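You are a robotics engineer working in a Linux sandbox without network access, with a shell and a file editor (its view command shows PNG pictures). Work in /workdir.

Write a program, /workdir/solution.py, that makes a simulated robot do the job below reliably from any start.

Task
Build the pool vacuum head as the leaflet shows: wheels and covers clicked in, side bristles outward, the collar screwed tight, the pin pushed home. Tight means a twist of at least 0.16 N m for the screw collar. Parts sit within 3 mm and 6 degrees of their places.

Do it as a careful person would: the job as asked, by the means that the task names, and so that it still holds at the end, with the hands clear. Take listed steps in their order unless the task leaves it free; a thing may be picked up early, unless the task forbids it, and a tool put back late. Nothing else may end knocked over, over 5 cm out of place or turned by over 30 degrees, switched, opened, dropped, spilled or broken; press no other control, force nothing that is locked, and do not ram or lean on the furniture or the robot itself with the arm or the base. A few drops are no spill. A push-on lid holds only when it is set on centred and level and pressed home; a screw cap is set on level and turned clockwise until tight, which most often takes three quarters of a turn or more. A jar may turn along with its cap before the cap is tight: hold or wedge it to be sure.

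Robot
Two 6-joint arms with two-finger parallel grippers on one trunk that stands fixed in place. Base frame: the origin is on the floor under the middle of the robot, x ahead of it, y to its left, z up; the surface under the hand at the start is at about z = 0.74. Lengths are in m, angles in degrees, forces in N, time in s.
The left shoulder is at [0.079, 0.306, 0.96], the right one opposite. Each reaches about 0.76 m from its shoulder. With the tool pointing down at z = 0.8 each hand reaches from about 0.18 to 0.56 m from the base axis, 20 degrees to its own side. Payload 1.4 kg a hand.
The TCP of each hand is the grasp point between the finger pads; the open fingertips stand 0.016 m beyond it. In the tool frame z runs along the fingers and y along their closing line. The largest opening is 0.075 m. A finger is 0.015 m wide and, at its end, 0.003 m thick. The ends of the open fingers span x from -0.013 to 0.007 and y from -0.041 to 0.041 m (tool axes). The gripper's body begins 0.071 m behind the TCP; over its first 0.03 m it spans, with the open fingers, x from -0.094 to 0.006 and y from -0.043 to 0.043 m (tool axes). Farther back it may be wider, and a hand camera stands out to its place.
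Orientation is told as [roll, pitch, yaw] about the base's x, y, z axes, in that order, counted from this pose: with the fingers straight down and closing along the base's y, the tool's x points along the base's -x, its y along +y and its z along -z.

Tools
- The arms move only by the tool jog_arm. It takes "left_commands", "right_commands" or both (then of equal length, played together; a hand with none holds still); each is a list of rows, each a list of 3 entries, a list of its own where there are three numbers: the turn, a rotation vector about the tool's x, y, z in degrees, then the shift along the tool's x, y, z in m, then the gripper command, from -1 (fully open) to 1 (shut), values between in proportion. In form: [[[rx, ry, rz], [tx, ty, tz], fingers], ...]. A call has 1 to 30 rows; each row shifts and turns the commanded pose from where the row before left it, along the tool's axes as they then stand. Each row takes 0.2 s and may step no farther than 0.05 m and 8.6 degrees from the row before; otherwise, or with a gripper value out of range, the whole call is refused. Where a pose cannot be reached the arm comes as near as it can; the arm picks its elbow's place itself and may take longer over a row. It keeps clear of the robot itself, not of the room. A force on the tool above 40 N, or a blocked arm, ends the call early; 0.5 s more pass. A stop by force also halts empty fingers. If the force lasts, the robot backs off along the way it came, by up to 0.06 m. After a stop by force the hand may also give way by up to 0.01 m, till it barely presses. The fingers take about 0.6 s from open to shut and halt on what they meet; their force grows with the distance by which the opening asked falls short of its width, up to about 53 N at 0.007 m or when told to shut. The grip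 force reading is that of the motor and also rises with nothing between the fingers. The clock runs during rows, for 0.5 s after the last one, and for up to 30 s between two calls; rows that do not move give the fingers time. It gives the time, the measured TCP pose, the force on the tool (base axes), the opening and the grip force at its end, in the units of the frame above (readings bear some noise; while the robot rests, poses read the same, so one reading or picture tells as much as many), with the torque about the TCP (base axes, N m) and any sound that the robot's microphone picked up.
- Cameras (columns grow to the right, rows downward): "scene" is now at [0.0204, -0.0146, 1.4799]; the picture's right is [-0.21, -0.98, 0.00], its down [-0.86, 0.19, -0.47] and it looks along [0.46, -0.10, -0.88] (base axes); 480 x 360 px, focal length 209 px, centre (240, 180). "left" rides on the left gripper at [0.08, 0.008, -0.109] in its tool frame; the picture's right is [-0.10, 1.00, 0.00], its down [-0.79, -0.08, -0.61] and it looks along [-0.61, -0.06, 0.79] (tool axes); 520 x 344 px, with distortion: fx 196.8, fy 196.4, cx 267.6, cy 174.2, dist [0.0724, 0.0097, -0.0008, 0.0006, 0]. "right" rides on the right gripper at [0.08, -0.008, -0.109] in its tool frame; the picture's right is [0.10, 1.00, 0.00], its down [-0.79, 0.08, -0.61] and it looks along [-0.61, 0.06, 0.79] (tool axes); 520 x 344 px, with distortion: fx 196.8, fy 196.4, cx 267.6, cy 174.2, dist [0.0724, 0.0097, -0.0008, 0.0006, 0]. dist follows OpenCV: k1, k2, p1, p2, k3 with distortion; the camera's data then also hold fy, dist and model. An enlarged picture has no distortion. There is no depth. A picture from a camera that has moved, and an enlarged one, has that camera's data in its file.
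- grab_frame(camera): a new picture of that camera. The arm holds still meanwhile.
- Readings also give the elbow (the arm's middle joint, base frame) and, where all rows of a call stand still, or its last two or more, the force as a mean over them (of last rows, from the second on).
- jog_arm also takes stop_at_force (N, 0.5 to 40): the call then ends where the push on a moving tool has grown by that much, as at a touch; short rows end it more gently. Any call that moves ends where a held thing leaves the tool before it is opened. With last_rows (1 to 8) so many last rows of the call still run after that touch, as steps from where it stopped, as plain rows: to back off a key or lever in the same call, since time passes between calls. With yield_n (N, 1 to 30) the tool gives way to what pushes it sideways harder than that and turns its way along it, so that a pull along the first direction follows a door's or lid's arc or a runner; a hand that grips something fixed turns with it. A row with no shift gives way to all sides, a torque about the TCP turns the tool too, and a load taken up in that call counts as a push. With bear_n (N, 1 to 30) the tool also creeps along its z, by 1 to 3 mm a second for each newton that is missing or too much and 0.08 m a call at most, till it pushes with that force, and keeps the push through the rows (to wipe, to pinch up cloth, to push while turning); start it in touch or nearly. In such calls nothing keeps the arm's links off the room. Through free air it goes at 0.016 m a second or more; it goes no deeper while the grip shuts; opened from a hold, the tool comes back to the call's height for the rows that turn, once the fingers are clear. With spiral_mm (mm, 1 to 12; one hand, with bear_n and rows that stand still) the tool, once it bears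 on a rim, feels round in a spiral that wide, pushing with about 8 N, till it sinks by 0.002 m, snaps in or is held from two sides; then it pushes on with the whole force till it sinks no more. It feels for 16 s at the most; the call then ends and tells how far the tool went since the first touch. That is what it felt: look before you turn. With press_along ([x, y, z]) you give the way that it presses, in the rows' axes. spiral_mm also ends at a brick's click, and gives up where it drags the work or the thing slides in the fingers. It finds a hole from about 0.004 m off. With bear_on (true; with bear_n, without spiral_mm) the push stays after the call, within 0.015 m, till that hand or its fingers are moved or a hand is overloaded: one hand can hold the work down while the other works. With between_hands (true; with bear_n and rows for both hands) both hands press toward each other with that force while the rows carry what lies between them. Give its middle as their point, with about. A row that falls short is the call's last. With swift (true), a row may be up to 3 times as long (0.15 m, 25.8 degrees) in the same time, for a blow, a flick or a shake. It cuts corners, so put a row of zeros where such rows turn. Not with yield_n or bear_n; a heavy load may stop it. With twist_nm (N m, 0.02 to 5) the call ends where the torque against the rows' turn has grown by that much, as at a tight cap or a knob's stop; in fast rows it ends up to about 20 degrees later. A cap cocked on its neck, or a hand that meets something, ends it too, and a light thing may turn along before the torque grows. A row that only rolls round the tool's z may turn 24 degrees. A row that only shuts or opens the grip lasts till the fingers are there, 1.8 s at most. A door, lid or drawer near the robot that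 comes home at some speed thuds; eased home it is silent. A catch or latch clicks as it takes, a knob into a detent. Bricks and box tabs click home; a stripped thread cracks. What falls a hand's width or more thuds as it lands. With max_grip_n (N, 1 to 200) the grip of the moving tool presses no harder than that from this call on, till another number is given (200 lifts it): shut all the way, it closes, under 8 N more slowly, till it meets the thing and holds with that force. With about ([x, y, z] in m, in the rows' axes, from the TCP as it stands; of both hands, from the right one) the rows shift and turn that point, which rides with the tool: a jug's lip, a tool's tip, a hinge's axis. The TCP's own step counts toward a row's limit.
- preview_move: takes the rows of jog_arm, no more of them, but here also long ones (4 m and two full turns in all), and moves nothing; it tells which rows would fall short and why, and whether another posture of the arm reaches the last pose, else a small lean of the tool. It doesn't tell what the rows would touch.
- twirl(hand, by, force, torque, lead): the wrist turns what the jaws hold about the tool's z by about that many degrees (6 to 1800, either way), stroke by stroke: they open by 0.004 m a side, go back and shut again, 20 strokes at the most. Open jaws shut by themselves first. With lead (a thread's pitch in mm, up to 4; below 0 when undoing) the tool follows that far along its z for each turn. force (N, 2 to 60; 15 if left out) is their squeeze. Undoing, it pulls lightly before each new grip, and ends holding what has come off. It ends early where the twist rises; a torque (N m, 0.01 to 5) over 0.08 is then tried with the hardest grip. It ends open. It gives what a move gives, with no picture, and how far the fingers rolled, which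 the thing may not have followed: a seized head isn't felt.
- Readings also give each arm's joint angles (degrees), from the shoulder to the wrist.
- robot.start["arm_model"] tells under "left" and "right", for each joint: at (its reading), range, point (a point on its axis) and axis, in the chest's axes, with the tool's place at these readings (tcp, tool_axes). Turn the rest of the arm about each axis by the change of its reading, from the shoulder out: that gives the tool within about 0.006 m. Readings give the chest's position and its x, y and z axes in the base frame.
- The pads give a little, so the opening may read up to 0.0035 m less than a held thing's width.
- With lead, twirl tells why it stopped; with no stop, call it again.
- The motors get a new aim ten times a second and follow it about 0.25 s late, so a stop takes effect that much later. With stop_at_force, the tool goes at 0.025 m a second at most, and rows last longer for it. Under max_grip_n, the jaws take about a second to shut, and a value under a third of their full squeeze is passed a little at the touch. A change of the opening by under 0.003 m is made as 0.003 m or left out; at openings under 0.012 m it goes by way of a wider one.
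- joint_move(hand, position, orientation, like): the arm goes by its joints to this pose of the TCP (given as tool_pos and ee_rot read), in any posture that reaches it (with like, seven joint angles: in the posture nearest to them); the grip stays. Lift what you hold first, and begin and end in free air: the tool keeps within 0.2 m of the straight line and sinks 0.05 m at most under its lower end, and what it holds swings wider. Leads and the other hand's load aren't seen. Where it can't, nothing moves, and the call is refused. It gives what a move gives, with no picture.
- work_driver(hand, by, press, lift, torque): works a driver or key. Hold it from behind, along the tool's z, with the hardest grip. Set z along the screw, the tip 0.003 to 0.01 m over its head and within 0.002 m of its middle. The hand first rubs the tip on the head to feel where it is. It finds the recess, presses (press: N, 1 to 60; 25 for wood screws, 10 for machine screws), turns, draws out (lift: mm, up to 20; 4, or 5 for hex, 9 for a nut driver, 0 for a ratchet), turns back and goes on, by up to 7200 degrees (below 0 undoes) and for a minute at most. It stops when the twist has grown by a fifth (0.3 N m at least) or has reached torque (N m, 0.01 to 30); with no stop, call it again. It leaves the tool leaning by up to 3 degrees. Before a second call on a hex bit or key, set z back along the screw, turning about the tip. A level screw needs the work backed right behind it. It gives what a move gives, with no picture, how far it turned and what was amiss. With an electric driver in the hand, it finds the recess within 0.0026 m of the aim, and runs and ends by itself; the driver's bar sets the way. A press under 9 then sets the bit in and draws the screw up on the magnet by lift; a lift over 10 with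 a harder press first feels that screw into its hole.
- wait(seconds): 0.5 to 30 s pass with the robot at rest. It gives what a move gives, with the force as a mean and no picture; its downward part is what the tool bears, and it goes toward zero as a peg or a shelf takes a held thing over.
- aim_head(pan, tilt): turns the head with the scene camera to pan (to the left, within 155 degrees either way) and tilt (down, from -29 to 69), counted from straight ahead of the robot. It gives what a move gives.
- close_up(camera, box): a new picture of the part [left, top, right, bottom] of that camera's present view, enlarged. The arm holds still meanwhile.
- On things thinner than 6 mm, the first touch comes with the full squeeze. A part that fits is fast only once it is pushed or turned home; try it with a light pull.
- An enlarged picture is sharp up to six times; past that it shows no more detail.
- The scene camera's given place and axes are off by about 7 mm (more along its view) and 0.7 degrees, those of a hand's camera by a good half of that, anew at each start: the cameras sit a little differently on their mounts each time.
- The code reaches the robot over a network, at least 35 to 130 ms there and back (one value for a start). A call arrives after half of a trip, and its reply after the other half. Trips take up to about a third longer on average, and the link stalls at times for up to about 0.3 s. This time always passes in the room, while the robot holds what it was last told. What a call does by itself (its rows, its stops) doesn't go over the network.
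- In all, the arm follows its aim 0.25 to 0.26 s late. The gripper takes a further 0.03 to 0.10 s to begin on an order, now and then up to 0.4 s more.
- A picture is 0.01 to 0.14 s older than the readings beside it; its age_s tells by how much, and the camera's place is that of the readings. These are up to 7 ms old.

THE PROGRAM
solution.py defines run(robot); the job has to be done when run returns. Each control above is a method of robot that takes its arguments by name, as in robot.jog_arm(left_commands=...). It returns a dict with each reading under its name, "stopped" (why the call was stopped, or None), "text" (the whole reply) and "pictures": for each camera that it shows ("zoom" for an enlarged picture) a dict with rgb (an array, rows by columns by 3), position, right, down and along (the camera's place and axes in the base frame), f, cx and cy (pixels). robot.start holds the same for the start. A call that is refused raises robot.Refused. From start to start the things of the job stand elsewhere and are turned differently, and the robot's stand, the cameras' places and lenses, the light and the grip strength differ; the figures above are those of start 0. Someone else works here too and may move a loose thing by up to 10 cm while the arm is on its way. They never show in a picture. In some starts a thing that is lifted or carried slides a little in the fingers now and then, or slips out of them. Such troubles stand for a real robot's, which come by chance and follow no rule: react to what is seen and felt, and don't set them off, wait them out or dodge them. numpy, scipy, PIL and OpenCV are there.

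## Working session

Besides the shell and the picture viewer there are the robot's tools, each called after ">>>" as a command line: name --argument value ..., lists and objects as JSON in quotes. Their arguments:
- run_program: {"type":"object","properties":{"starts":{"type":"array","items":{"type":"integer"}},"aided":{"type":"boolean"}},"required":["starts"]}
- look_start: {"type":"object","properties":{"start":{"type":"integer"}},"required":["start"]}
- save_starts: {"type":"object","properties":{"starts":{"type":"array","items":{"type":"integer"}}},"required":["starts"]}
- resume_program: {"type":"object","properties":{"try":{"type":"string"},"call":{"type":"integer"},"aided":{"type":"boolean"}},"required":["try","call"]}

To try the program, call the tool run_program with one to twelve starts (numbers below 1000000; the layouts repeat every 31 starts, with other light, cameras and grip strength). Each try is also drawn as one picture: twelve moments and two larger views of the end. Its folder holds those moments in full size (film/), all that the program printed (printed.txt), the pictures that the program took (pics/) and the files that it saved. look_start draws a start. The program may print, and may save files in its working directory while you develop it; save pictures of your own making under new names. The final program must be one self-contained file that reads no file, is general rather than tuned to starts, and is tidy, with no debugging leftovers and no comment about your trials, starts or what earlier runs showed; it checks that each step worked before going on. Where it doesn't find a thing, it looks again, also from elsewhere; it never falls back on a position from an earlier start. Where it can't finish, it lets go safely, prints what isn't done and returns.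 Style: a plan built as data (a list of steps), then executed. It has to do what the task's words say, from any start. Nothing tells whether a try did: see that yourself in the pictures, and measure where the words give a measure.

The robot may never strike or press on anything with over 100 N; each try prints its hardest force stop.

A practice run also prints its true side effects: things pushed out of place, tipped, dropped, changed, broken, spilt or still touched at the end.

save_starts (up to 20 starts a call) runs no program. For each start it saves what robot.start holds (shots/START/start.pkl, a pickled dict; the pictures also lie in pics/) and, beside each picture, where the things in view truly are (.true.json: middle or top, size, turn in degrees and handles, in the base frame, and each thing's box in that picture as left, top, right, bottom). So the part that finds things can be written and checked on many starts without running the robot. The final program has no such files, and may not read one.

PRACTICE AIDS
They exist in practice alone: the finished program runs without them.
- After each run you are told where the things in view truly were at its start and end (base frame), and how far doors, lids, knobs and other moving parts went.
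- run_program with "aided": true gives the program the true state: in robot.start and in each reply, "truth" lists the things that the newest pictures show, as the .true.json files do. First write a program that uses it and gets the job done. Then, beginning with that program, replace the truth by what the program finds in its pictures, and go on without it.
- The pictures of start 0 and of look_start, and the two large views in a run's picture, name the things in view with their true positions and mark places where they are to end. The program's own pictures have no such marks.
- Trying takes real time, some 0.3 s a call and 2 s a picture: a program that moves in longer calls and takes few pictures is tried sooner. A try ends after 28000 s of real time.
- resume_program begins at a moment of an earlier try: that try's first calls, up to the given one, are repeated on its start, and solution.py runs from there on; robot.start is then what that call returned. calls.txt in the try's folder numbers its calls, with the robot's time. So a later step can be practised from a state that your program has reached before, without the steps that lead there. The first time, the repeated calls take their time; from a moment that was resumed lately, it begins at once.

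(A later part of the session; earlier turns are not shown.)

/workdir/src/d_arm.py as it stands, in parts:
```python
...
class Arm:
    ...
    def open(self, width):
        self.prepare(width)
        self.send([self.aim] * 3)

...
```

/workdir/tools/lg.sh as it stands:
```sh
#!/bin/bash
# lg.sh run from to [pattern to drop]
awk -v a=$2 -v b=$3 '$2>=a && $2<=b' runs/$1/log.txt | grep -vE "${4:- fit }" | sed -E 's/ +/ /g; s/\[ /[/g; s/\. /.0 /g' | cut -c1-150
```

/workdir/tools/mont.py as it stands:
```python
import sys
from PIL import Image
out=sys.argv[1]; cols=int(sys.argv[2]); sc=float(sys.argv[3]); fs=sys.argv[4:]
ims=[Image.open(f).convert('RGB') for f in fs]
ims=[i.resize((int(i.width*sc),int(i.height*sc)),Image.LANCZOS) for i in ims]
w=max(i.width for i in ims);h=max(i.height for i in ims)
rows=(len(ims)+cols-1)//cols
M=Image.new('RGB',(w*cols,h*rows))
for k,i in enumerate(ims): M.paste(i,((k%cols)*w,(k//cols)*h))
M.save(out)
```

View /workdir/tmp/m.png

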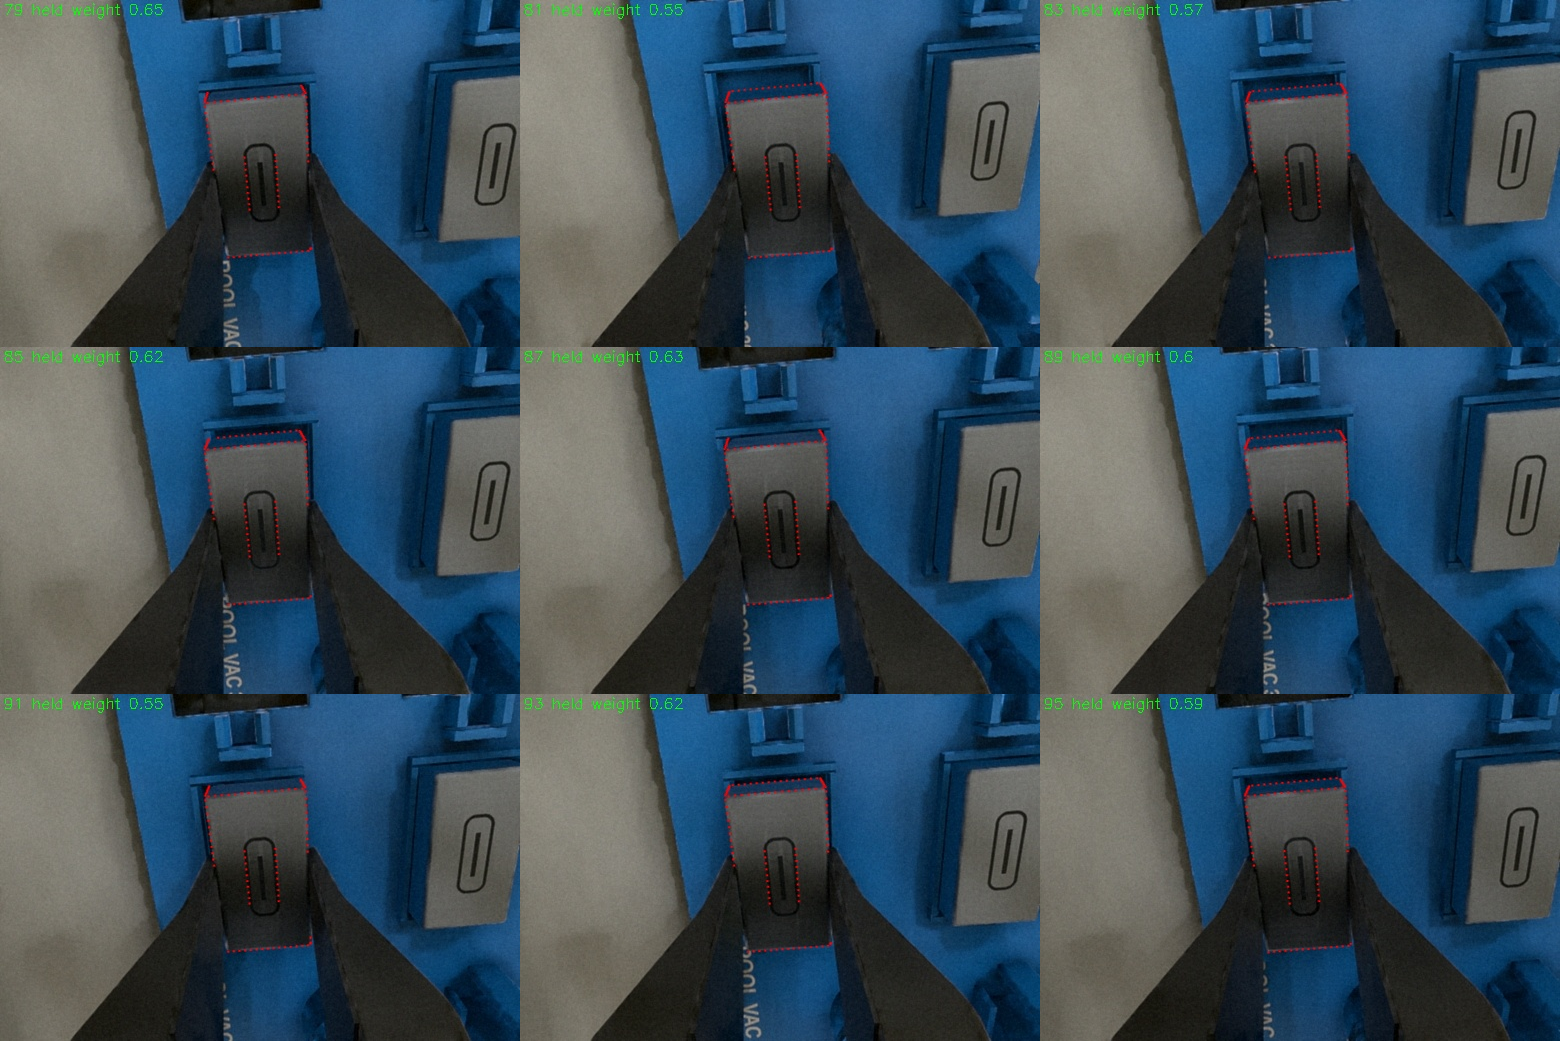

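```bash
cd /workdir; cat > dev/m1.py <<'E'
"""per seating: list of strokes with the heights after them"""
import re,sys,glob
for f in sorted(glob.glob('../runs/%s_start*/log.txt'%sys.argv[1])):
    st=f.split('start')[1][:2]; kind=None; out=[]
    for l in open(f):
        w=l.replace('[',' ').replace(']',' ').split()
        if len(w)<3: continue
        if w[2]=='take': kind=w[3]; side=w[4][0]; wd=float(w[w.index('w')+1])*1e3
        if w[2]=='place' and w[3]=='True':
            q=list(map(float,w[-6:])); out.append([kind,'%s t%s %s w%.0f lean%.0f,%.0f j6 %.0f:'%(st,w[1],side,wd,180-sum(q[1:4])+0,q[4]-90,q[5])])
        if w[2]=='standing': S=list(map(float,w[3:]))
        if w[2]=='GATE': out[-1].append('%s%.1f(%.1f,%.1f)'%('+' if w[-1]=='passed' else 'x',*S[:3]))
        if w[2]=='HEARD' and out: out[-1].append(w[-1][:6])
        if w[2] in('press','tamp') and out: out[-1].append(w[2][0]+w[3])
        if w[2]=='SEATED' and out and len(out[-1])<60: out[-1].append('S(%s,%s,%s)'%tuple(w[6:9]))
    for o in out:
        if o[0] in sys.argv[2:]: print(' '.join(o[1:int(16)]), '..%d'%len(o) if len(o)>16 else '')
E
cd dev; for k in weight wheel; do echo $k; python m1.py 017 $k; done
```

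```text
weight
31 t249 l w30 lean32,-14 j6 -25: +2.1(-0.1,0.7) p6 S(-0.3,0.1,-0.5) 
31 t296 l w30 lean40,-24 j6 -29: x4.1(-0.7,-0.9) x4.1(-0.2,-0.5) +1.3(-0.4,-2.2) p6 S(-0.,0.,-0.5) 
31 t376 l w30 lean6,-2 j6 -32: +2.2(-0.2,0.3) p6 S(-0.2,-0.1,-1.6) 
31 t421 l w30 lean12,-7 j6 -40: 
31 t473 l w30 lean13,-8 j6 -40: x4.3(-0.7,0.4) x4.9(0.1,0.4) x5.1(-0.2,0.0) x4.9(1.0,0.4) x5.0(-0.5,-0.9) x5.8(-2.0,1.4) x4.5(1.0,-2.1) x5.3(1.1,2.4) x4.6(3.4,-0.4) x5.4(-2.8,-1.0) x4.8(-0.9,-3.0) x4.6(-1.0,3.1) x5.8(-4.3,1.4) x4.8(1.8,0.8) ..19
31 t660 l w30 lean13,-8 j6 -40: +2.3(-0.4,0.4) p6 S(-0.1,-0.1,-1.6) 
32 t249 l w30 lean30,-16 j6 -31: +-0.1(0.0,0.4) p6 S(0.1,0.3,-0.3) 
32 t324 l w30 lean36,-26 j6 -34: x4.0(-0.0,0.4) +0.9(0.1,-0.9) p6 S(0.3,0.1,-0.2) 
32 t404 l w30 lean4,-1 j6 -45: +0.7(-0.3,-0.0) p6 S(-0.2,0.3,-1.1) 
32 t451 l w30 lean-5,6 j6 -36: x2.8(-0.9,0.4) x3.2(-0.4,-0.3) x6.0(0.7,-0.2) x1.9(-1.2,1.3) x8.3(1.9,-1.1) x6.5(-2.3,-0.7) x4.7(0.3,1.3) x5.2(-0.6,-3.2) x3.9(2.2,0.8) x6.9(-1.7,0.1) x4.7(1.3,-1.7) x5.2(1.2,2.4) x5.1(-3.3,2.7) x4.9(-2.8,-1.6) ..19
32 t650 l w30 lean5,-1 j6 -38: +1.5(-0.8,0.3) p6 S(-0.4,0.3,-0.8) 
33 t243 l w30 lean10,-9 j6 -27: +0.6(-0.5,0.8) p6 S(-0.2,0.3,-0.6) 
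33 t295 l w30 lean17,-16 j6 -33: +0.7(-0.4,0.1) p6 S(-0.4,0.3,-0.5) 
33 t352 l w30 lean-9,3 j6 -31: x3.5(0.1,0.7) +1.1(-0.7,1.0) p6 S(-0.1,0.2,-0.7) 
33 t402 l w30 lean13,-20 j6 -47: x5.1(0.7,1.0) +0.0(-0.3,-0.2) p6 S(-0.2,0.4,-0.6) 
35 t258 r w30 lean-2,7 j6 -59: x4.0(-0.3,-1.7) x3.6(2.2,1.5) x4.8(-2.1,-1.1) +0.1(-0.2,-0.1) p6 S(0.3,0.1,0.2) 
35 t400 r w30 lean5,-2 j6 -57: +0.5(-0.8,-0.0) p6 S(-0.4,-0.3,-0.9) 
35 t450 l w30 lean10,-9 j6 -57: +0.2(-0.6,0.3) p6 S(-0.3,0.4,-0.9) 
35 t496 l w30 lean3,-2 j6 -50: +1.5(-0.6,0.3) p6 S(-0.3,0.4,-0.5) 
37 t242 l w30 lean4,-2 j6 -48: +0.5(-0.5,0.4) p6 S(-0.2,0.3,-0.7) 
37 t294 l w30 lean4,-1 j6 -41: +0.5(-0.2,-0.1) p6 S(0.,0.1,-0.6) 
37 t343 l w30 lean3,-23 j6 93: x2.6(-0.7,-0.8) x8.9(3.1,0.7) x9.0(2.1,-1.5) +1.1(-0.4,-1.1) p6 S(-0.2,-2.1,1.7) 
37 t410 l w30 lean8,-20 j6 -73: +-0.0(-0.3,-0.4) p6 S(-0.2,0.2,-0.9) 
38 t381 l w30 lean7,-7 j6 -39: +-0.7(-0.8,0.2) p6 S(-0.1,-0.3,-1.4) 
38 t473 l w30 lean19,-23 j6 -46: +1.0(-0.5,-0.2) p6 S(0.1,-0.1,-0.8) 
38 t530 l w30 lean0,-1 j6 -51: x3.6(-0.5,0.7) +0.5(-0.9,1.0) p6 S(-0.3,-0.2,-2.2) 
38 t590 l w30 lean13,-38 j6 -65: +-0.0(-0.3,0.1) p6 S(-0.,-0.1,-0.8) 
40 t410 l w30 lean-1,1 j6 -35: x4.2(-0.1,2.5) x2.4(-0.6,1.0) x6.9(0.4,-1.2) +0.9(0.2,0.4) p6 S(0.1,0.,-1.3) 
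40 t513 l w30 lean6,-6 j6 -43: x3.4(-0.3,0.8) +0.7(-0.2,0.8) p6 S(-0.,-0.1,-0.8) 
40 t619 l w30 lean0,-1 j6 -50: x4.5(0.0,0.3) +0.4(-0.6,-0.0) p6 S(-0.3,0.,-1.3) 
40 t666 l w30 lean11,-28 j6 -65: +1.9(-0.5,-0.2) p6 S(0.1,0.1,-0.8) 
42 t390 l w30 lean3,-7 j6 -40: x4.8(0.5,1.4) x6.2(0.8,1.6) x3.9(-0.8,-2.1) +1.6(-0.3,1.0) p6 S(-0.1,0.1,-0.7) 
42 t515 l w30 lean10,-16 j6 -48: +1.4(-0.4,1.0) p6 S(-0.3,0.1,-0.5) 
42 t579 l w30 lean-12,7 j6 -50: x3.3(-1.4,1.5) +0.8(-0.9,0.7) p6 S(-0.2,0.1,-0.9) 
42 t679 l w30 lean-6,1 j6 -58: +0.9(-0.5,0.0) p6 S(-0.3,0.3,-1.) 
44 t260 l w30 lean-2,1 j6 -36: +0.4(-0.4,0.2) p6 S(-0.2,0.3,-0.4) 
44 t318 l w30 lean8,-6 j6 -44: +0.4(-0.3,0.4) p6 S(-0.3,0.2,-0.8) 
44 t369 l w30 lean12,-14 j6 -53: +0.4(-0.7,-0.6) p6 S(-0.4,0.2,-0.5) 
44 t452 l w30 lean0,-1 j6 -56: +0.2(-0.2,-0.3) p6 S(-0.2,0.3,-0.8) 
49 t387 l w30 lean4,-3 j6 -44: x4.0(0.8,0.3) +0.6(-0.6,0.5) p6 S(-0.4,0.5,-0.4) 
49 t454 l w30 lean17,-16 j6 -52: x3.4(-0.3,1.0) x5.8(0.9,-0.3) +0.3(-0.4,0.9) p6 S(-0.4,0.2,-0.1) 
49 t521 l w30 lean6,-14 j6 104: +-0.3(-0.5,0.5) p6 S(-0.4,0.,0.6) 
49 t626 l w30 lean11,-20 j6 -70: x4.5(-0.4,1.2) +0.1(-0.3,0.2) p6 S(-0.2,0.4,-0.7) 
wheel
38 t232 l w14 lean15,26 j6 54: +21.0(-1.0,1.5) +9.6(-0.4,1.0) +4.9(0.5,0.0) p10 snap p20 
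38 t306 l w14 lean24,32 j6 47: +20.9(-0.8,1.8) +8.6(-0.8,1.1) +4.4(0.3,0.5) snap 
40 t261 l w14 lean4,10 j6 55: +21.2(-1.9,1.3) +9.7(-1.4,0.7) +4.9(-0.2,0.4) p10 snap p20 
40 t328 l w14 lean14,15 j6 49: +22.0(-1.2,1.3) +8.8(-1.9,1.4) x8.2(0.1,0.6) +5.4(-0.3,0.5) snap p10 
42 t266 l w14 lean7,16 j6 53: +20.4(-0.8,1.5) +9.0(-1.4,0.9) +4.0(0.3,0.4) p10 snap p20 
42 t325 l w14 lean15,22 j6 47: +18.8(-0.9,1.5) +8.6(-0.8,0.8) +6.2(-0.5,0.3) p10 snap p20 
49 t261 l w14 lean7,8 j6 48: +15.5(-1.6,1.1) x14.8(0.3,1.1) +8.5(-0.6,0.7) +2.9(-0.5,0.5) p10 snap p20 
49 t330 l w14 lean15,14 j6 42: +19.8(-2.1,1.4) x15.5(-1.5,1.2) +8.8(-1.2,0.8) +3.5(-0.4,0.5) p10 snap p20 
```

```bash
cd /workdir; tools/lg.sh 017_start31 400 520 "xxx" | cut -c1-120 | grep -v "trim" | head -60; python tools/mont.py tmp/m.png 3 1 $(awk '$2>=415 && $2<=505' runs/017_start31/log.txt | grep -E "fit [0-9]+ (held|inspect)" | awk '{printf "runs/017_start31/ov/%03d_%s_%s.jpg\n",$4,$5,$6}' | sed -n '2,10p')
```

```text
 220 400 fit 64 seated weight 0.66 [312.0 -60.8 762.5]
 220 400 SEATED weight 0.66 0.67 [-0.2 -0.1 -1.6 -0.4 -1.1 -0.3] [-0.3 -0.4 -2.1] 
 220 400 STATE 07
 220 400 STEP 8 fit the weight no.0 4 real 711 cpu 55
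 220 400 choose [0.2] False
 225 409 fit 65 inspect weight [1.94, 0.45] [545.3 380.4 748.3]
 225 409 take weight left 0.2 at [545.3 380.4 748.3] w 0.0296 q [-9.3 58.5 66.4 42.5 95.6 26.9]
 227 412 fit 66 inspect weight [2.05, 0.53] [544.7 380.6 749.6]
 229 414 fit 67 inspect weight [1.92, 0.59] [544.8 380.6 749.6]
 232 419 grip 29.6 29.6 53.1
 234 421 fit 68 held weight 0.66 [547.2 380.6 777.2]
 234 421 held 0.66 [-0.1 -0.9 0.1 0.3 0.2 0.3] w 29.6
 234 421 place True [384.9 -58.2 781.6] q [50.6 56.2 66.0 46.1 83.2 -39.7]
 235 424 KEYS {'stopped in row 10 (left hand)': 'the held thing left the tool; the commanded pose is now the measured on
 235 424 STOPPED stopped in row 10 (left hand): the held thing left the tool; the commanded pose is now the measured one
 236 425 TROUBLE Halted('stopped in row 10 (left hand): the held thing left the tool; the commanded pose is now the meas
 250 437 choose [0.2] False
 254 464 fit 69 inspect weight [1.92, 0.44] [464.1 228.7 747.7]
 254 464 take weight left 0.2 at [464.1 228.7 747.7] w 0.0296 q [10.8 42.1 98.3 25.8 90.4 5.1]
 256 467 fit 70 inspect weight [1.93, 0.48] [464.3 228.8 746.9]
 258 469 fit 71 inspect weight [1.88, 0.46] [464.8 228.8 746.9]
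 259 471 grip 29.6 29.6 53.5
 261 473 fit 72 held weight 0.66 [462.0 228.0 773.]
 261 473 held 0.66 [0.8 -1.0 -2.0 0.5 2.2 1.0 ] w 29.6
 261 473 place True [385.1 -58.3 778.5] q [50.1 55.4 68.4 43.4 81.6 -39.8]
 265 480 fit 74 held weight 0.57 [382.2 -57.9 824.2]
 265 480 held 0.57 [0.6 0.3 -1.1 -0.5 0.4 -0.2] w 29.6
 265 480 standing 58.8 [-2.3 1.2] [0.7 -0.1 0.2]
 268 483 fit 76 held weight 0.54 [386.3 -64.5 778.9]
 268 483 standing 13.4 [1.6 -5.9] [-1.1 -0.6 -0.4]
 272 488 fit 78 held weight 0.58 [383.8 -58.6 769.4]
 272 488 standing 4.3 [-0.7 0.4] [0.9 0.2 -0.5]
 272 488 GATE 5 aim [0.0 0.] BLOCKED farther -0.4
 276 494 fit 80 held weight 0.57 [384.1 -59.2 769.5]
 276 494 standing 4.9 [0.1 0.4] [0.8 -0.2 -0.3]
 276 494 GATE 5 aim [0.2 -0.2] BLOCKED farther -0.3
 282 502 fit 82 held weight 0.59 [384.1 -59.5 769.7]
 282 502 standing 5.1 [-0.2 0.0 ] [0.7 -0.1 -0.4]
 282 502 GATE 5 aim [0.0 -0.6] BLOCKED farther -0.4
 290 512 fit 84 held weight 0.57 [385.5 -58.9 769.3]
 290 512 standing 4.9 [1.0 0.4] [0.9 -0.6 -0.1]
 290 512 GATE 5 aim [1.4 0.2] BLOCKED farther -0.4
 295 519 fit 86 held weight 0.6 [383.3 -60.9 769.7]
 295 519 standing 5.0 [-0.5 -0.9] [0.6 0.1 -0.5]
 295 519 GATE 5 aim [-1.2 -1.2] BLOCKED farther -0.4
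```

View /workdir/tmp/m.png

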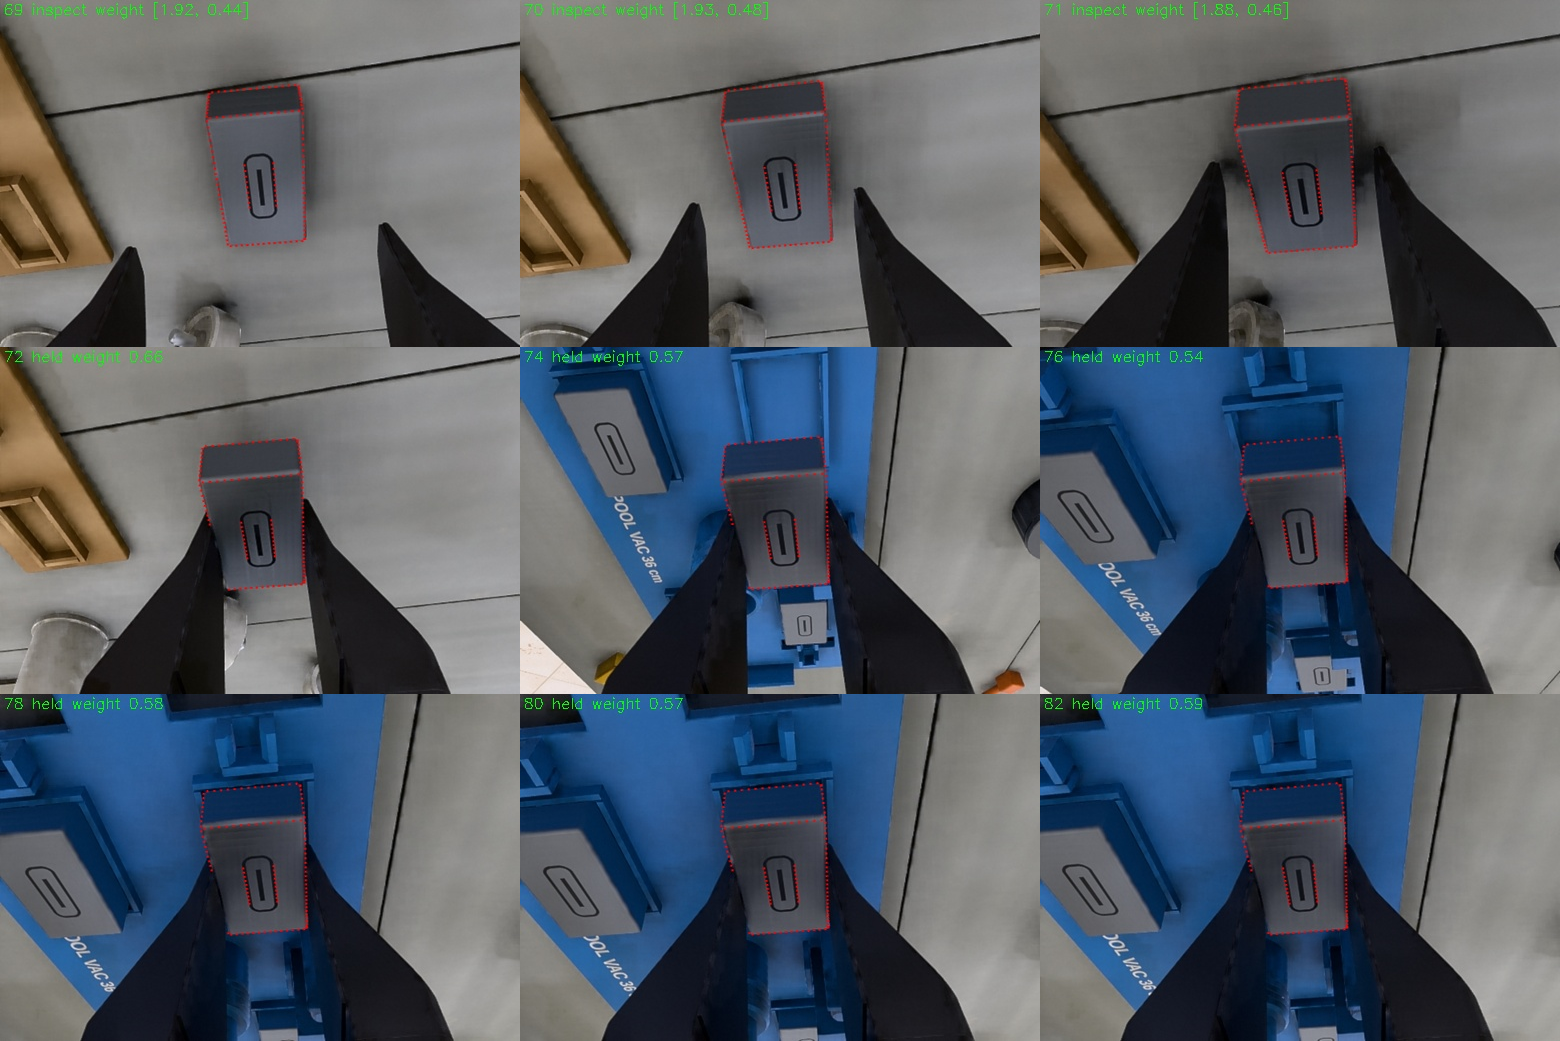

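```bash
cd /workdir/dev; for k in cover brush ring swivel collar fork pin; do echo $k; python m1.py 017 $k | cut -c1-290; done; grep SEATED ../runs/017_start37/log.txt | sed -n 3p
```

```text
cover
38 t644 r w37 lean10,-8 j6 -36: +6.9(-0.9,-1.1) p10 snap p20 
38 t752 l w37 lean-2,0 j6 -56: +7.1(-0.7,1.0) p10 snap p20 
38 t852 r w37 lean2,-1 j6 -47: +7.7(-0.9,-0.7) p10 snap p20 
38 t903 r w37 lean7,-11 j6 -56: x11.7(-0.1,0.2) +6.8(-0.6,-0.9) p10 snap p20 
40 t721 r w37 lean7,-8 j6 -33: +7.7(-0.6,-0.8) p10 snap p20 
40 t779 r w37 lean14,-16 j6 -40: +3.0(0.2,-0.8) p10 snap p20 
40 t843 r w37 lean-1,-2 j6 -43: x9.7(-0.4,-0.5) +6.6(-0.7,-1.7) p10 snap p20 
40 t944 r w37 lean-2,-2 j6 -49: +8.6(-0.5,-0.7) p10 snap p20 
42 t786 l w37 lean-5,-0 j6 -53: +6.1(-0.9,1.3) p10 snap p20 
42 t899 l w37 lean-5,-0 j6 -59: +8.4(-0.9,0.9) p10 snap p20 
42 t966 r w37 lean-2,-3 j6 -48: +4.3(-0.0,-0.5) snap p10 
42 t1027 r w37 lean15,-28 j6 -60: +5.7(-0.9,-1.4) p10 snap p20 
49 t751 l w37 lean1,-0 j6 -58: +6.7(-0.8,1.3) p10 snap p20 
49 t880 l w37 lean1,-0 j6 -63: +6.6(-0.8,1.4) p10 snap p20 
49 t993 r w37 lean-2,-2 j6 -47: x12.3(-0.6,0.6) +7.1(-0.8,-1.5) p10 snap p20 
49 t1100 r w37 lean-2,-2 j6 -53: +7.7(-0.5,-1.6) p10 snap p20 
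brush
38 t1013 l w57 lean-3,1 j6 -64: +16.2(-0.3,-0.5) p10 p18 S(0.,0.1,0.6) 
38 t1086 r w57 lean1,-0 j6 -60: +16.6(0.0,0.1) p10 p18 S(0.,-0.,1.1) 
40 t1108 l w17 lean9,5 j6 18: +14.4(-1.4,0.3) p10 p18 S(-0.3,0.1,1.3) 
40 t1212 r w57 lean1,-12 j6 107: +13.3(-0.4,-0.2) p10 p18 S(0.,0.4,0.9) 
42 t1156 l w57 lean-5,0 j6 -67: x18.2(0.1,0.5) +12.5(-0.1,-0.1) p10 p18 S(0.1,0.1,1.2) 
42 t1280 r w57 lean-2,-3 j6 -61: +12.6(-0.4,-2.0) p10 p18 S(-0.1,-0.,1.1) 
49 t1205 l w57 lean5,-10 j6 -78: x15.9(-0.0,-0.8) x18.1(-0.2,1.2) x24.5(3.1,-1.7) x18.4(-0.1,0.3) x23.9(3.1,-1.3) x19.5(-0.1,-0.6) x22.2(2.3,-0.8) x18.6(-0.1,-1.3) x19.3(0.3,-0.8) x20.0(0.0,-0.4) x22.4(3.1,-0.1) x19.1(-0.2,-0.7) x18.8(-0.0,-1.1) x18.8(0.1,-1.1) ..19
ring
31 t720 l w43 lean20,-12 j6 -32: +8.4(-0.4,1.6) S(-0.4,0.1,2.7) S(-0.3,-0.,2.5) S(-0.4,0.,2.4) 
32 t700 l w43 lean14,16 j6 51: +11.3(0.2,0.4) S(-0.,-0.2,-0.7) 
33 t457 l w43 lean7,-22 j6 -67: +8.8(0.2,1.2) S(-0.,-0.3,2.7) S(0.,-0.1,3.1) S(0.,-0.2,2.9) 
37 t456 l w43 lean3,-9 j6 -86: +7.9(-0.3,0.6) S(0.3,-0.1,-0.5) 
44 t500 l w43 lean-2,-8 j6 -91: +9.9(0.3,0.9) S(0.4,-0.5,2.5) S(0.5,-0.5,2.2) 
swivel
31 t777 l w38 lean6,19 j6 -97: +6.6(0.3,0.4) p6 S(0.,-0.2,3.3) t15 t24 S(-0.3,-0.1,3.8) t15 t24 S(-0.,0.,3.7) t15 t24 S(-0.,-0.1,3.5) t15 t24 ..31
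32 t762 r w38 lean-4,-9 j6 79: +4.1(-0.9,0.4) p6 S(-0.3,0.3,2.4) 
33 t528 r w38 lean3,-0 j6 -57: +4.8(-0.1,-1.9) p6 S(-0.2,-0.4,3.) t15 t24 S(-0.4,-0.2,2.5) 
35 t604 r w38 lean18,37 j6 69: x9.7(-0.5,0.7) x12.8(1.0,0.1) +5.3(-1.0,-0.2) p6 S(-0.,-0.3,-1.6) 
37 t501 l w38 lean-2,-8 j6 67: +6.2(-1.1,0.2) p6 S(0.1,-0.2,3.2) t15 t24 S(0.1,0.2,2.8) t15 t24 S(-0.,0.3,2.8) t15 t24 S(-0.2,0.4,2.7) t15 t24 ..17
44 t565 l w38 lean-1,-8 j6 92: +4.1(-0.9,-0.4) p6 S(-0.4,-0.2,2.3) 
collar
31 t1095 r w55 lean-5,11 j6 -80: +70.0(-1.5,-2.1) +49.9(-1.9,-1.7) p4 S(0.1,-0.,14.4) S(-0.1,0.,14.4) S(0.,0.,14.) S(-0.1,-0.,14.3) S(-0.,-0.1,13.7) S(0.,-0.1,13.1) S(-0.,-0.1,12.6) S(-0.1,-0.,12.2) S(-0.,-0.1,11.6) S(-0.1,-0.1,11.3) S(-0.1,-0.1,10.8) ..27
32 t807 r w55 lean-3,0 j6 -98: +68.8(-1.3,-1.6) +48.0(-1.6,-1.6) p4 S(0.1,0.1,14.6) S(-0.1,-0.1,14.5) S(0.,0.,14.6) 
33 t591 r w55 lean3,-0 j6 -86: +69.6(-0.8,-1.1) +50.7(-1.5,-1.5) p4 S(-0.,0.,14.9) S(0.1,0.1,14.8) S(0.,-0.1,15.) 
35 t731 r w55 lean6,-14 j6 85: 
37 t679 l w55 lean2,11 j6 -77: +73.3(-1.0,0.2) x53.9(-0.0,0.5) +53.3(-1.1,0.7) p4 S(0.,0.1,14.9) S(-0.,0.1,15.1) S(0.,-0.1,14.5) 
44 t624 r w55 lean1,-1 j6 -95: +70.4(-1.4,-0.8) +48.2(-1.1,-2.3) p4 S(0.1,-0.1,14.8) S(-0.,-0.,13.9) S(-0.1,-0.1,14.3) S(-0.2,-0.,13.9) S(-0.2,0.,13.5) S(-0.2,-0.1,13.) S(-0.2,-0.1,12.5) S(-0.2,-0.1,12.1) S(-0.2,-0.1,11.6) S(-0.2,-0.,11.) S(-0.2,0.1,10.6) ..26
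fork
31 t1550 r w28 lean3,-7 j6 -50: x46.1(0.9,0.5) +36.1(-3.6,-0.5) x16.5(0.4,-0.3) x16.2(-0.0,0.2) x15.6(-0.1,0.6) x15.6(0.1,0.5) x15.5(-0.6,0.4) x15.6(0.6,0.5) x15.4(-0.5,0.4) x15.5(0.6,0.5) x15.5(1.1,0.4) x15.1(1.0,0.5) x15.7(-0.5,0.1) +10.2(0.4,0.2) ..18
32 t887 r w28 lean18,-6 j6 -18: +35.7(-3.4,-0.6) +8.1(-0.4,-0.6) p6 S(-0.2,0.4,-0.4) 
33 t665 r w28 lean9,-8 j6 -38: x45.4(0.4,0.6) x44.6(0.3,0.8) x44.5(0.7,-1.6) +38.1(-2.9,-0.4) x15.8(0.5,0.4) x15.3(0.9,0.5) x15.7(1.2,0.5) x16.1(0.5,0.1) x14.5(1.0,0.7) x16.7(-0.5,-0.1) x16.0(1.4,0.4) x15.7(0.9,1.0) +11.3(-0.2,0.8) p6 ..17
35 t1003 r w28 lean24,3 j6 16: x43.1(-0.7,-0.6) x43.6(-3.0,-1.8) +36.4(-2.6,-0.8) x16.2(1.3,-0.4) x15.2(1.0,-0.5) x15.0(0.8,-0.2) x15.3(-1.5,-0.0) x15.0(0.4,-0.8) x15.2(0.0,-0.5) x15.4(-0.9,-1.0) x16.5(-0.2,-0.8) x15.8(1.0,-0.8) x15.7(0.7,-0.8) +11.1(-0.1,-1.0) ..18
37 t765 r w28 lean29,1 j6 1: +37.5(-1.5,-0.4) x16.1(0.5,-0.1) +5.7(-0.3,-0.2) p6 S(-0.1,-0.,-0.1) 
44 t1097 r w28 lean6,-11 j6 -60: +39.4(-1.2,-0.6) x14.7(0.4,0.5) +10.6(-0.2,-0.1) p6 S(-0.3,-0.3,-1.) 
pin
31 t2014 r w15 lean-2,-12 j6 97: x32.1(-1.3,-23.2) x27.8(-0.9,-0.4) x28.8(-1.3,-1.5) x29.0(0.2,-0.9) x28.8(1.2,0.9) x29.2(-1.4,-2.8) x29.4(1.4,-2.0) x29.4(-2.8,-0.1) x29.0(-1.2,2.8) x29.5(1.2,-0.1) x29.6(-0.8,-4.1) x29.8(-3.4,-3.2) x30.1(0.5,1.0) x29.2(1.5,-3.3) ..22
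31 t2272 r w15 lean-1,-10 j6 98: x33.9(-0.9,-23.0) x28.4(-0.4,0.3) x28.8(-0.6,-0.8) x29.0(-0.4,-1.2) x29.2(-0.1,0.2) x29.3(-2.4,-2.8) x29.4(1.5,-2.9) x29.4(-2.8,0.1) x29.6(0.7,0.4) x29.7(-1.3,1.7) x29.1(-1.3,-3.8) x29.3(1.4,-0.7) x29.4(1.2,2.5) x29.5(-2.6,2.4) ..22
31 t2525 r w15 lean3,-43 j6 -81: +25.8(-0.3,-0.8) +19.7(0.0,0.2) S(0.5,-6.2,-0.2) S(0.5,-6.,-0.3) S(-0.1,-0.9,-0.1) 
33 t1091 r w15 lean10,-30 j6 106: x28.2(-1.3,0.5) x28.1(-1.2,-0.2) +24.4(-1.4,0.4) x21.5(-0.3,0.8) x21.7(-0.5,0.3) +19.2(0.1,-1.1) S(-0.,-9.6,0.) S(-0.,-9.6,0.) S(0.2,-0.4,-2.) 
35 t1544 r w15 lean22,-40 j6 -65: x33.2(4.9,-0.1) +24.6(-1.3,-0.7) x21.8(-0.4,-0.9) x21.8(0.2,-0.3) x25.8(0.0,-0.3) x21.1(0.1,-0.2) x21.6(0.6,0.8) x22.8(0.1,0.7) x23.3(0.1,0.5) x23.6(0.5,0.8) x25.5(1.1,0.7) x23.8(0.1,0.3) x22.7(0.1,0.4) x24.8(0.7,0.1) ..22
35 t1977 r w15 lean12,-30 j6 105: x28.8(-0.4,0.4) x28.9(0.6,2.7) x29.0(-0.5,-0.1) x29.0(0.3,0.9) x29.0(-1.8,0.9) x29.0(-2.2,-1.4) x29.0(-0.5,2.8) x29.1(-2.5,-4.2) x29.2(3.5,1.2) x29.2(0.3,2.7) x29.4(2.8,-1.9) x29.4(3.6,-0.8) x29.3(0.8,1.1) x29.2(-2.6,3.4) ..22
35 t2366 r w15 lean12,-30 j6 105: +23.3(-3.2,1.1) x22.6(-4.3,-2.7) +28.6(6.3,-0.3) +22.6(-3.1,0.7) x22.2(2.2,1.0) x22.7(11.7,2.5) x21.0(-0.1,0.9) x23.0(-0.2,1.5) x22.3(0.2,-0.2) x23.4(3.4,2.7) x23.5(3.3,3.0) x23.5(1.2,-0.9) x23.8(0.5,4.3) x24.0(-4.8,-0.5) ..20
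37 t958 l w15 lean2,2 j6 -53: +26.0(1.6,-0.2) x24.6(0.1,0.3) x25.8(0.7,-1.1) x25.0(-2.0,-1.3) x24.6(1.2,-1.3) x24.6(0.6,-0.3) x23.5(-1.7,-1.8) x23.5(0.4,2.0) x23.6(-3.3,-1.1) x23.8(3.3,0.7) x23.3(-1.4,0.9) x23.6(1.2,-4.2) x23.9(5.0,2.8) x23.5(3.5,-2.0) ..22
37 t1281 l w15 lean1,3 j6 -52: x27.6(-0.4,1.0) x28.9(-0.8,0.3) x31.4(2.8,3.0) x28.8(-0.1,-0.2) x29.5(-2.6,1.8) x29.8(1.4,0.6) x29.6(2.1,3.4) x29.9(-2.6,0.3) x30.1(1.4,-2.8) x29.8(3.3,0.6) x30.0(-1.3,-2.5) x30.3(-0.2,4.8) x30.0(-0.9,0.4) x30.3(1.3,-0.7) ..17
37 t1624 l w15 lean-5,10 j6 -49: x28.8(1.1,1.0) x29.2(0.3,0.5) x29.8(-0.7,4.3) x29.9(0.4,0.9) x29.9(0.9,-0.5) x29.9(-4.0,11.7) 
44 t1242 r w15 lean24,-35 j6 -52: x32.5(1.4,-1.2) +26.7(-2.4,0.4) x24.0(-1.7,-0.4) x23.2(-1.4,-1.0) x23.4(-1.4,-0.4) x23.3(-1.2,-1.4) x24.8(0.9,1.2) x22.7(-1.2,-1.8) x24.8(-1.9,1.5) x24.1(-1.8,-0.7) x23.8(-1.4,1.3) +29.0(1.6,-3.5) +25.2(-2.2,-1.0) +29.6(2.0,-7.2) ..22
44 t1622 r w15 lean26,-37 j6 -51: x33.1(1.2,-2.4) x30.6(0.9,-1.9) +25.2(-2.9,-0.0) x23.8(-2.4,-1.4) x24.2(-2.5,-1.6) x23.7(-2.6,-0.8) x23.5(-2.6,-0.6) +30.1(2.4,-4.8) +26.3(-2.5,-0.6) +30.2(1.6,-3.4) +25.4(-2.9,-0.6) x23.8(-2.9,-1.4) x23.7(-2.8,-1.0) x23.7(-2.9,0.1) ..22
44 t2021 r w15 lean25,-37 j6 -52: x33.4(5.2,-1.6) x28.1(-0.8,-1.1) x32.0(2.3,-1.3) +26.6(-1.7,0.3) x24.2(-1.2,-0.8) x23.4(-1.2,-0.4) x24.2(-0.3,1.2) +19.9(-0.3,-1.4) S(0.3,-11.8,-0.3) S(0.4,-12.2,-0.3) S(0.6,-0.5,-1.7) 
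 209   392 SEATED weight 0.60 0.74 [-0.2 -2.1  1.7 -4.4 -0.8  0.5] [-0.2 -2.1  1.7] 
```

```bash
cd /workdir; cat > tools/ov.sh <<'E'
#!/bin/bash
# ov.sh run t0 t1 stage-pattern sed-selection [cols] [scale]
python tools/mont.py tmp/m.png ${6:-3} ${7:-1} $(awk -v a=$2 -v b=$3 '$2>=a && $2<=b' runs/$1/log.txt | grep -E "fit [0-9]+ ($4)" | awk -v r=$1 '{printf "runs/%s/ov/%03d_%s_%s.jpg\n",r,$4,$5,$6}' | sed -n "$5")
E
chmod +x tools/ov.sh; tools/lg.sh 017_start33 665 1030 "fit [0-9]+ |trim" | cut -c1-100 | awk '{$1="";print}' | head -70; tools/ov.sh 017_start33 665 1030 "held|seated" '1p;2p;4p;10p;12p;14p;26p;29p;31p'
```

```text
 665 held 0.47 [1.2 -0.6 -0.9 1.3 -1.1 1.5] w 26.9
 665 place True [398.2 -67.3 858.3] q [35.8 33.4 87.5 49.7 82.4 -37.5]
 669 held 0.50 [0.8 0.2 -2.7 -0.6 0.3 -0.3] w 26.9
 669 standing 107.6 [-3.8 1.4] [0.3 1.3 0.8]
 673 standing 53.8 [1.2 4.8] [1.7 -0.8 -0.2]
 683 standing 52.4 [3.0 1.1] [0.9 -0.7 -0.6]
 690 standing 45.4 [0.4 0.6] [0.6 0.4 0.1]
 690 GATE 44 aim [0.0 0.] BLOCKED farther -1.1
 706 standing 52.1 [2.1 0.6] [0.9 -0.4 0.2]
 716 standing 44.6 [0.3 0.8] [0.5 0.6 -0.1]
 716 GATE 44 aim [0.0 -0.2] BLOCKED farther -1.6
 720 standing 49.7 [1.3 0.6] [0.6 -0.1 -0.3]
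 735 standing 44.5 [0.7 -1.6] [0.1 0.3 -0.3]
 735 GATE 44 aim [0.0 -0.6] BLOCKED farther -2.0
 738 standing 50.6 [1.7 1.3] [0.8 -0.3 -0.2]
 749 standing 38.1 [-2.9 -0.4] [0.1 1.4 0.2]
 749 GATE 44 aim [-0.6 0.2] passed
 751 standing 22.7 [-1.3 0.4] [0.1 -0.1 -0.9]
 768 standing 20.6 [2.7 0.4] [0.7 -1.1 0.2]
 787 standing 15.8 [0.5 0.4] [0.6 -0.4 0.2]
 787 GATE 15.6 aim [0.0 0.2] BLOCKED farther -2.2
 804 standing 19.9 [2.2 0.4] [0.9 -1.0 -0.3]
 808 standing 15.3 [0.9 0.5] [0.6 -0.4 0.4]
 808 GATE 15.6 aim [0.0 -0.6] BLOCKED farther -1.9
 824 standing 20.0 [0.7 0.5] [1.0 -0.6 -0.3]
 843 standing 15.7 [1.2 0.5] [0.8 -0.6 0.1]
 843 GATE 15.6 aim [-0.4 0.6] BLOCKED farther -2.0
 860 standing 21.3 [2.9 0.4] [1.1 -1.3 0.2]
 870 standing 16.1 [0.5 0.1] [0.9 -0.6 -0.2]
 870 GATE 15.6 aim [0.0 -1.] BLOCKED farther -2.4
 883 standing 21.0 [1.7 -0.1] [1.0 -1.0 0.3]
 890 held 0.58 [-0.4 0.1 1.4 0.2 0.3 0.2] w 26.7
 890 standing 14.5 [1.0 0.7] [0.6 -0.7 -0.3]
 890 GATE 15.6 aim [0.0 -1.2] BLOCKED farther -1.5
 906 standing 19.4 [1.0 0.6] [0.8 -1.0 -0.2]
 925 held 0.55 [0.5 -0.0 -1.2 -0.0 -0.3 0.0 ] w 26.7
 925 standing 16.7 [-0.5 -0.1] [1.2 -0.3 -0.1]
 925 GATE 15.6 aim [-0.8 0.4] BLOCKED farther -2.4
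 942 standing 19.8 [1.8 0.6] [1.5 -0.8 -0.1]
 960 standing 16.0 [1.4 0.4] [1.3 -0.6 -0.5]
 960 GATE 15.6 aim [0.0 1.8] BLOCKED farther -2.7
 977 standing 20.8 [1.7 0.6] [1.7 -1.0 -0.0 ]
 996 standing 15.7 [0.9 1.0 ] [1.5 -0.8 0.3]
 996 GATE 15.6 aim [0.0 -1.6] BLOCKED farther -2.8
 1012 standing 20.6 [0.9 0.5] [1.7 -1.2 -0.2]
 1019 standing 11.3 [-0.2 0.8] [1.4 -0.5 -0.5]
 1019 GATE 15.6 aim [-0.8 -0.8] passed
 1021 standing 0.9 [-0.1 0.9] [0.4 -0.2 0.4]
 1023 press 6 [5.0 3.5 11.3]
 1028 SEATED fork 0.56 0.54 [-0.2 0.0 0.1 0.2 -0.0 -0.0 ] [-0.2 0.6 -0.9]
 1028 STATE 19
 1028 STEP 20 fit the pin real 2443 cpu 86
 1028 choose [6.8] True
```

View /workdir/tmp/m.png

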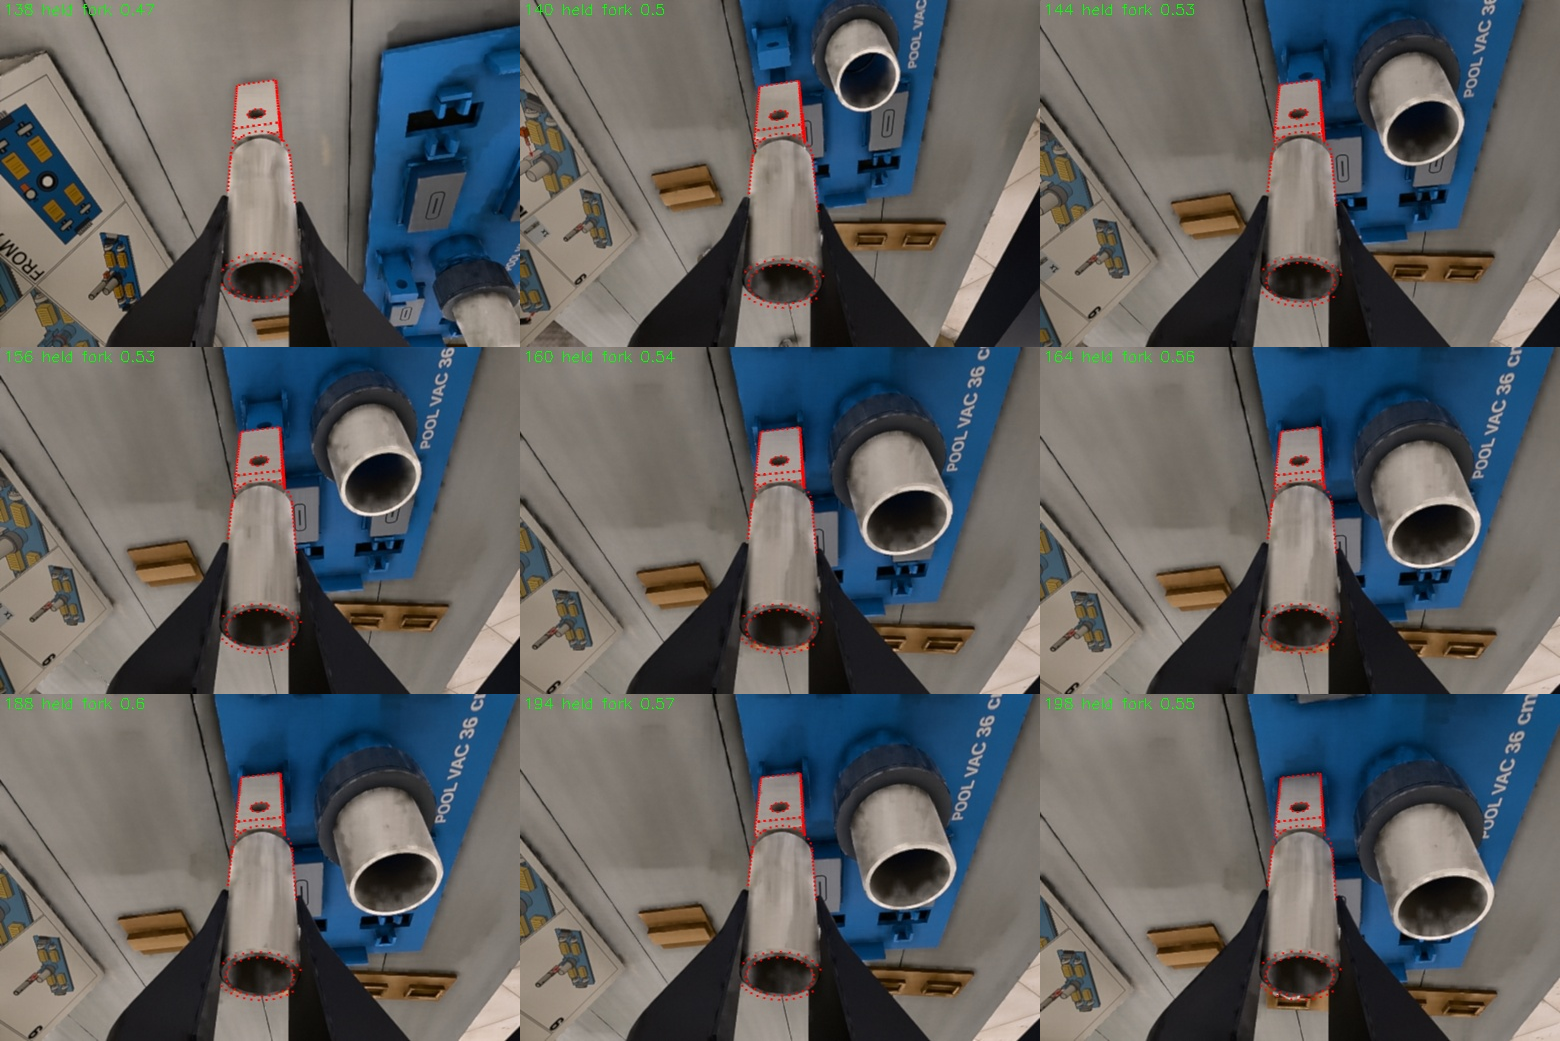

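```bash
cd /workdir; tools/lg.sh 017_start31 1945 2110 "fit [0-9]+ " | cut -c1-110 | awk '{$1="";print}' | head -64; tools/ov.sh 017_start31 2010 2560 "held|seated" '2p;3p;4p;5p;8p;12p;44p;45p;46p'
```

```text
 1945 SEATED fork 0.58 0.59 [0.3 -0.2 -0.5 -0.4 0.1 0.3] [0.3 -0.4 -0.2]
 1945 STATE 19
 1945 STEP 20 fit the pin real 4435 cpu 153
 1945 choose [10.5] True
 1961 take pin right 10.1 at [588.3 -388.2 751.9] w 0.0152 q [-22.6 79.5 35.8 67.3 61.0 91.6]
 1970 trim 3 [0.0 -1.3 0.0 -0.3 1.5 0.3]
 1972 grip 15.2 15.2 52.3
 1974 held 0.56 [-1.3 -0.2 0.5 -0.2 0.1 0.4] w 15.2
 1974 place False [479.8 -349.2 759.4] q [9.0 56.1 85.1 47.4 120.5 -80.9]
 1995 choose [1.8] True
 2005 take pin right 1.8 at [484.2 -350.4 746.5] w 0.0152 q [-16.3 55.2 77.9 53.8 81.7 73.5]
 2009 trim 0 [0.0 0.9 0.0 0.6 -0.8 0.4]
 2011 grip 15.2 15.2 52.9
 2014 held 0.60 [-0.2 -0.2 -0.2 -0.2 -3.2 -0.1] w 15.2
 2014 place True [405.9 -172.0 802.0 ] q [7.9 32.3 110.0 39.9 78.3 96.6]
 2018 deck 0.50 [0.9 -2.8 0.0 0.2 0.1 -0.4]
 2018 held 0.51 [0.2 0.0 -0.2 0.0 1.2 0.2] w 15.0
 2018 standing 34.3 [-0.9 110.2] [0.9 0.3 0.0 ]
 2022 held 0.57 [1.1 -0.0 -1.6 0.2 -0.8 0.1] w 15.0
 2022 standing 36.9 [3.4 -0.5] [-0.6 0.4 -1.1]
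 2025 trim 2 [-0.3 -0.2 0.0 0.0 0.0 -0.0 ]
 2027 held 0.40 [-6.9 0.1 5.7 0.0 -23.6 0.1] w 15.0
 2027 standing 32.1 [-1.3 -23.2] [-24.2 -0.1 0.9]
 2027 GATE 30 aim [0.0 0.] BLOCKED farther 3.0
 2031 standing 39.3 [4.6 1.8] [0.4 -0.2 -0.9]
 2040 trim 6 [1.0 0.0 0.0 -0.3 0.0 -0.4]
 2043 standing 27.8 [-0.9 -0.4] [0.5 0.8 -0.1]
 2043 GATE 30 aim [0.0 0.] BLOCKED farther 4.8
 2052 trim 6 [0.5 -0.3 0.0 -0.3 0.0 0.4]
 2054 standing 28.8 [-1.3 -1.5] [-0.0 0.2 0.7]
 2054 GATE 30 aim [0.2 -0.4] BLOCKED farther 5.8
 2062 trim 5 [0.7 0.3 0.0 -0.0 0.0 -0.1]
 2064 standing 29.0 [0.2 -0.9] [-0.3 0.2 0.2]
 2064 GATE 30 aim [0.8 0.2] BLOCKED farther 6.5
 2068 trim 2 [-0.8 0.3 0.0 0.3 0.0 -0.1]
 2070 standing 28.8 [1.2 0.9] [-0.3 -0.3 -0.1]
 2070 GATE 30 aim [1.4 1.0 ] BLOCKED farther 7.3
 2075 trim 3 [-0.0 -0.3 0.0 -0.1 0.0 0.1]
 2077 standing 29.2 [-1.4 -2.8] [-0.4 -0.0 0.4]
 2077 GATE 30 aim [-0.4 -1.6] BLOCKED farther 7.9
 2082 trim 3 [1.4 0.4 0.0 0.4 0.0 0.2]
 2084 standing 29.4 [1.4 -2.0 ] [-0.9 -1.1 0.3]
 2084 GATE 30 aim [2.0 -1.4] BLOCKED farther 8.3
 2090 trim 3 [0.9 -0.0 0.0 0.0 0.0 0.4]
 2092 standing 29.4 [-2.8 -0.1] [-1.2 -0.0 0.8]
 2092 GATE 30 aim [-2.0 0.8] BLOCKED farther 8.6
 2101 trim 6 [2.1 0.1 0.0 -0.1 0.0 0.3]
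 2103 standing 29.0 [-1.2 2.8] [-1.1 -0.0 0.5]
 2103 GATE 30 aim [-0.2 2.8] BLOCKED farther 9.2
```

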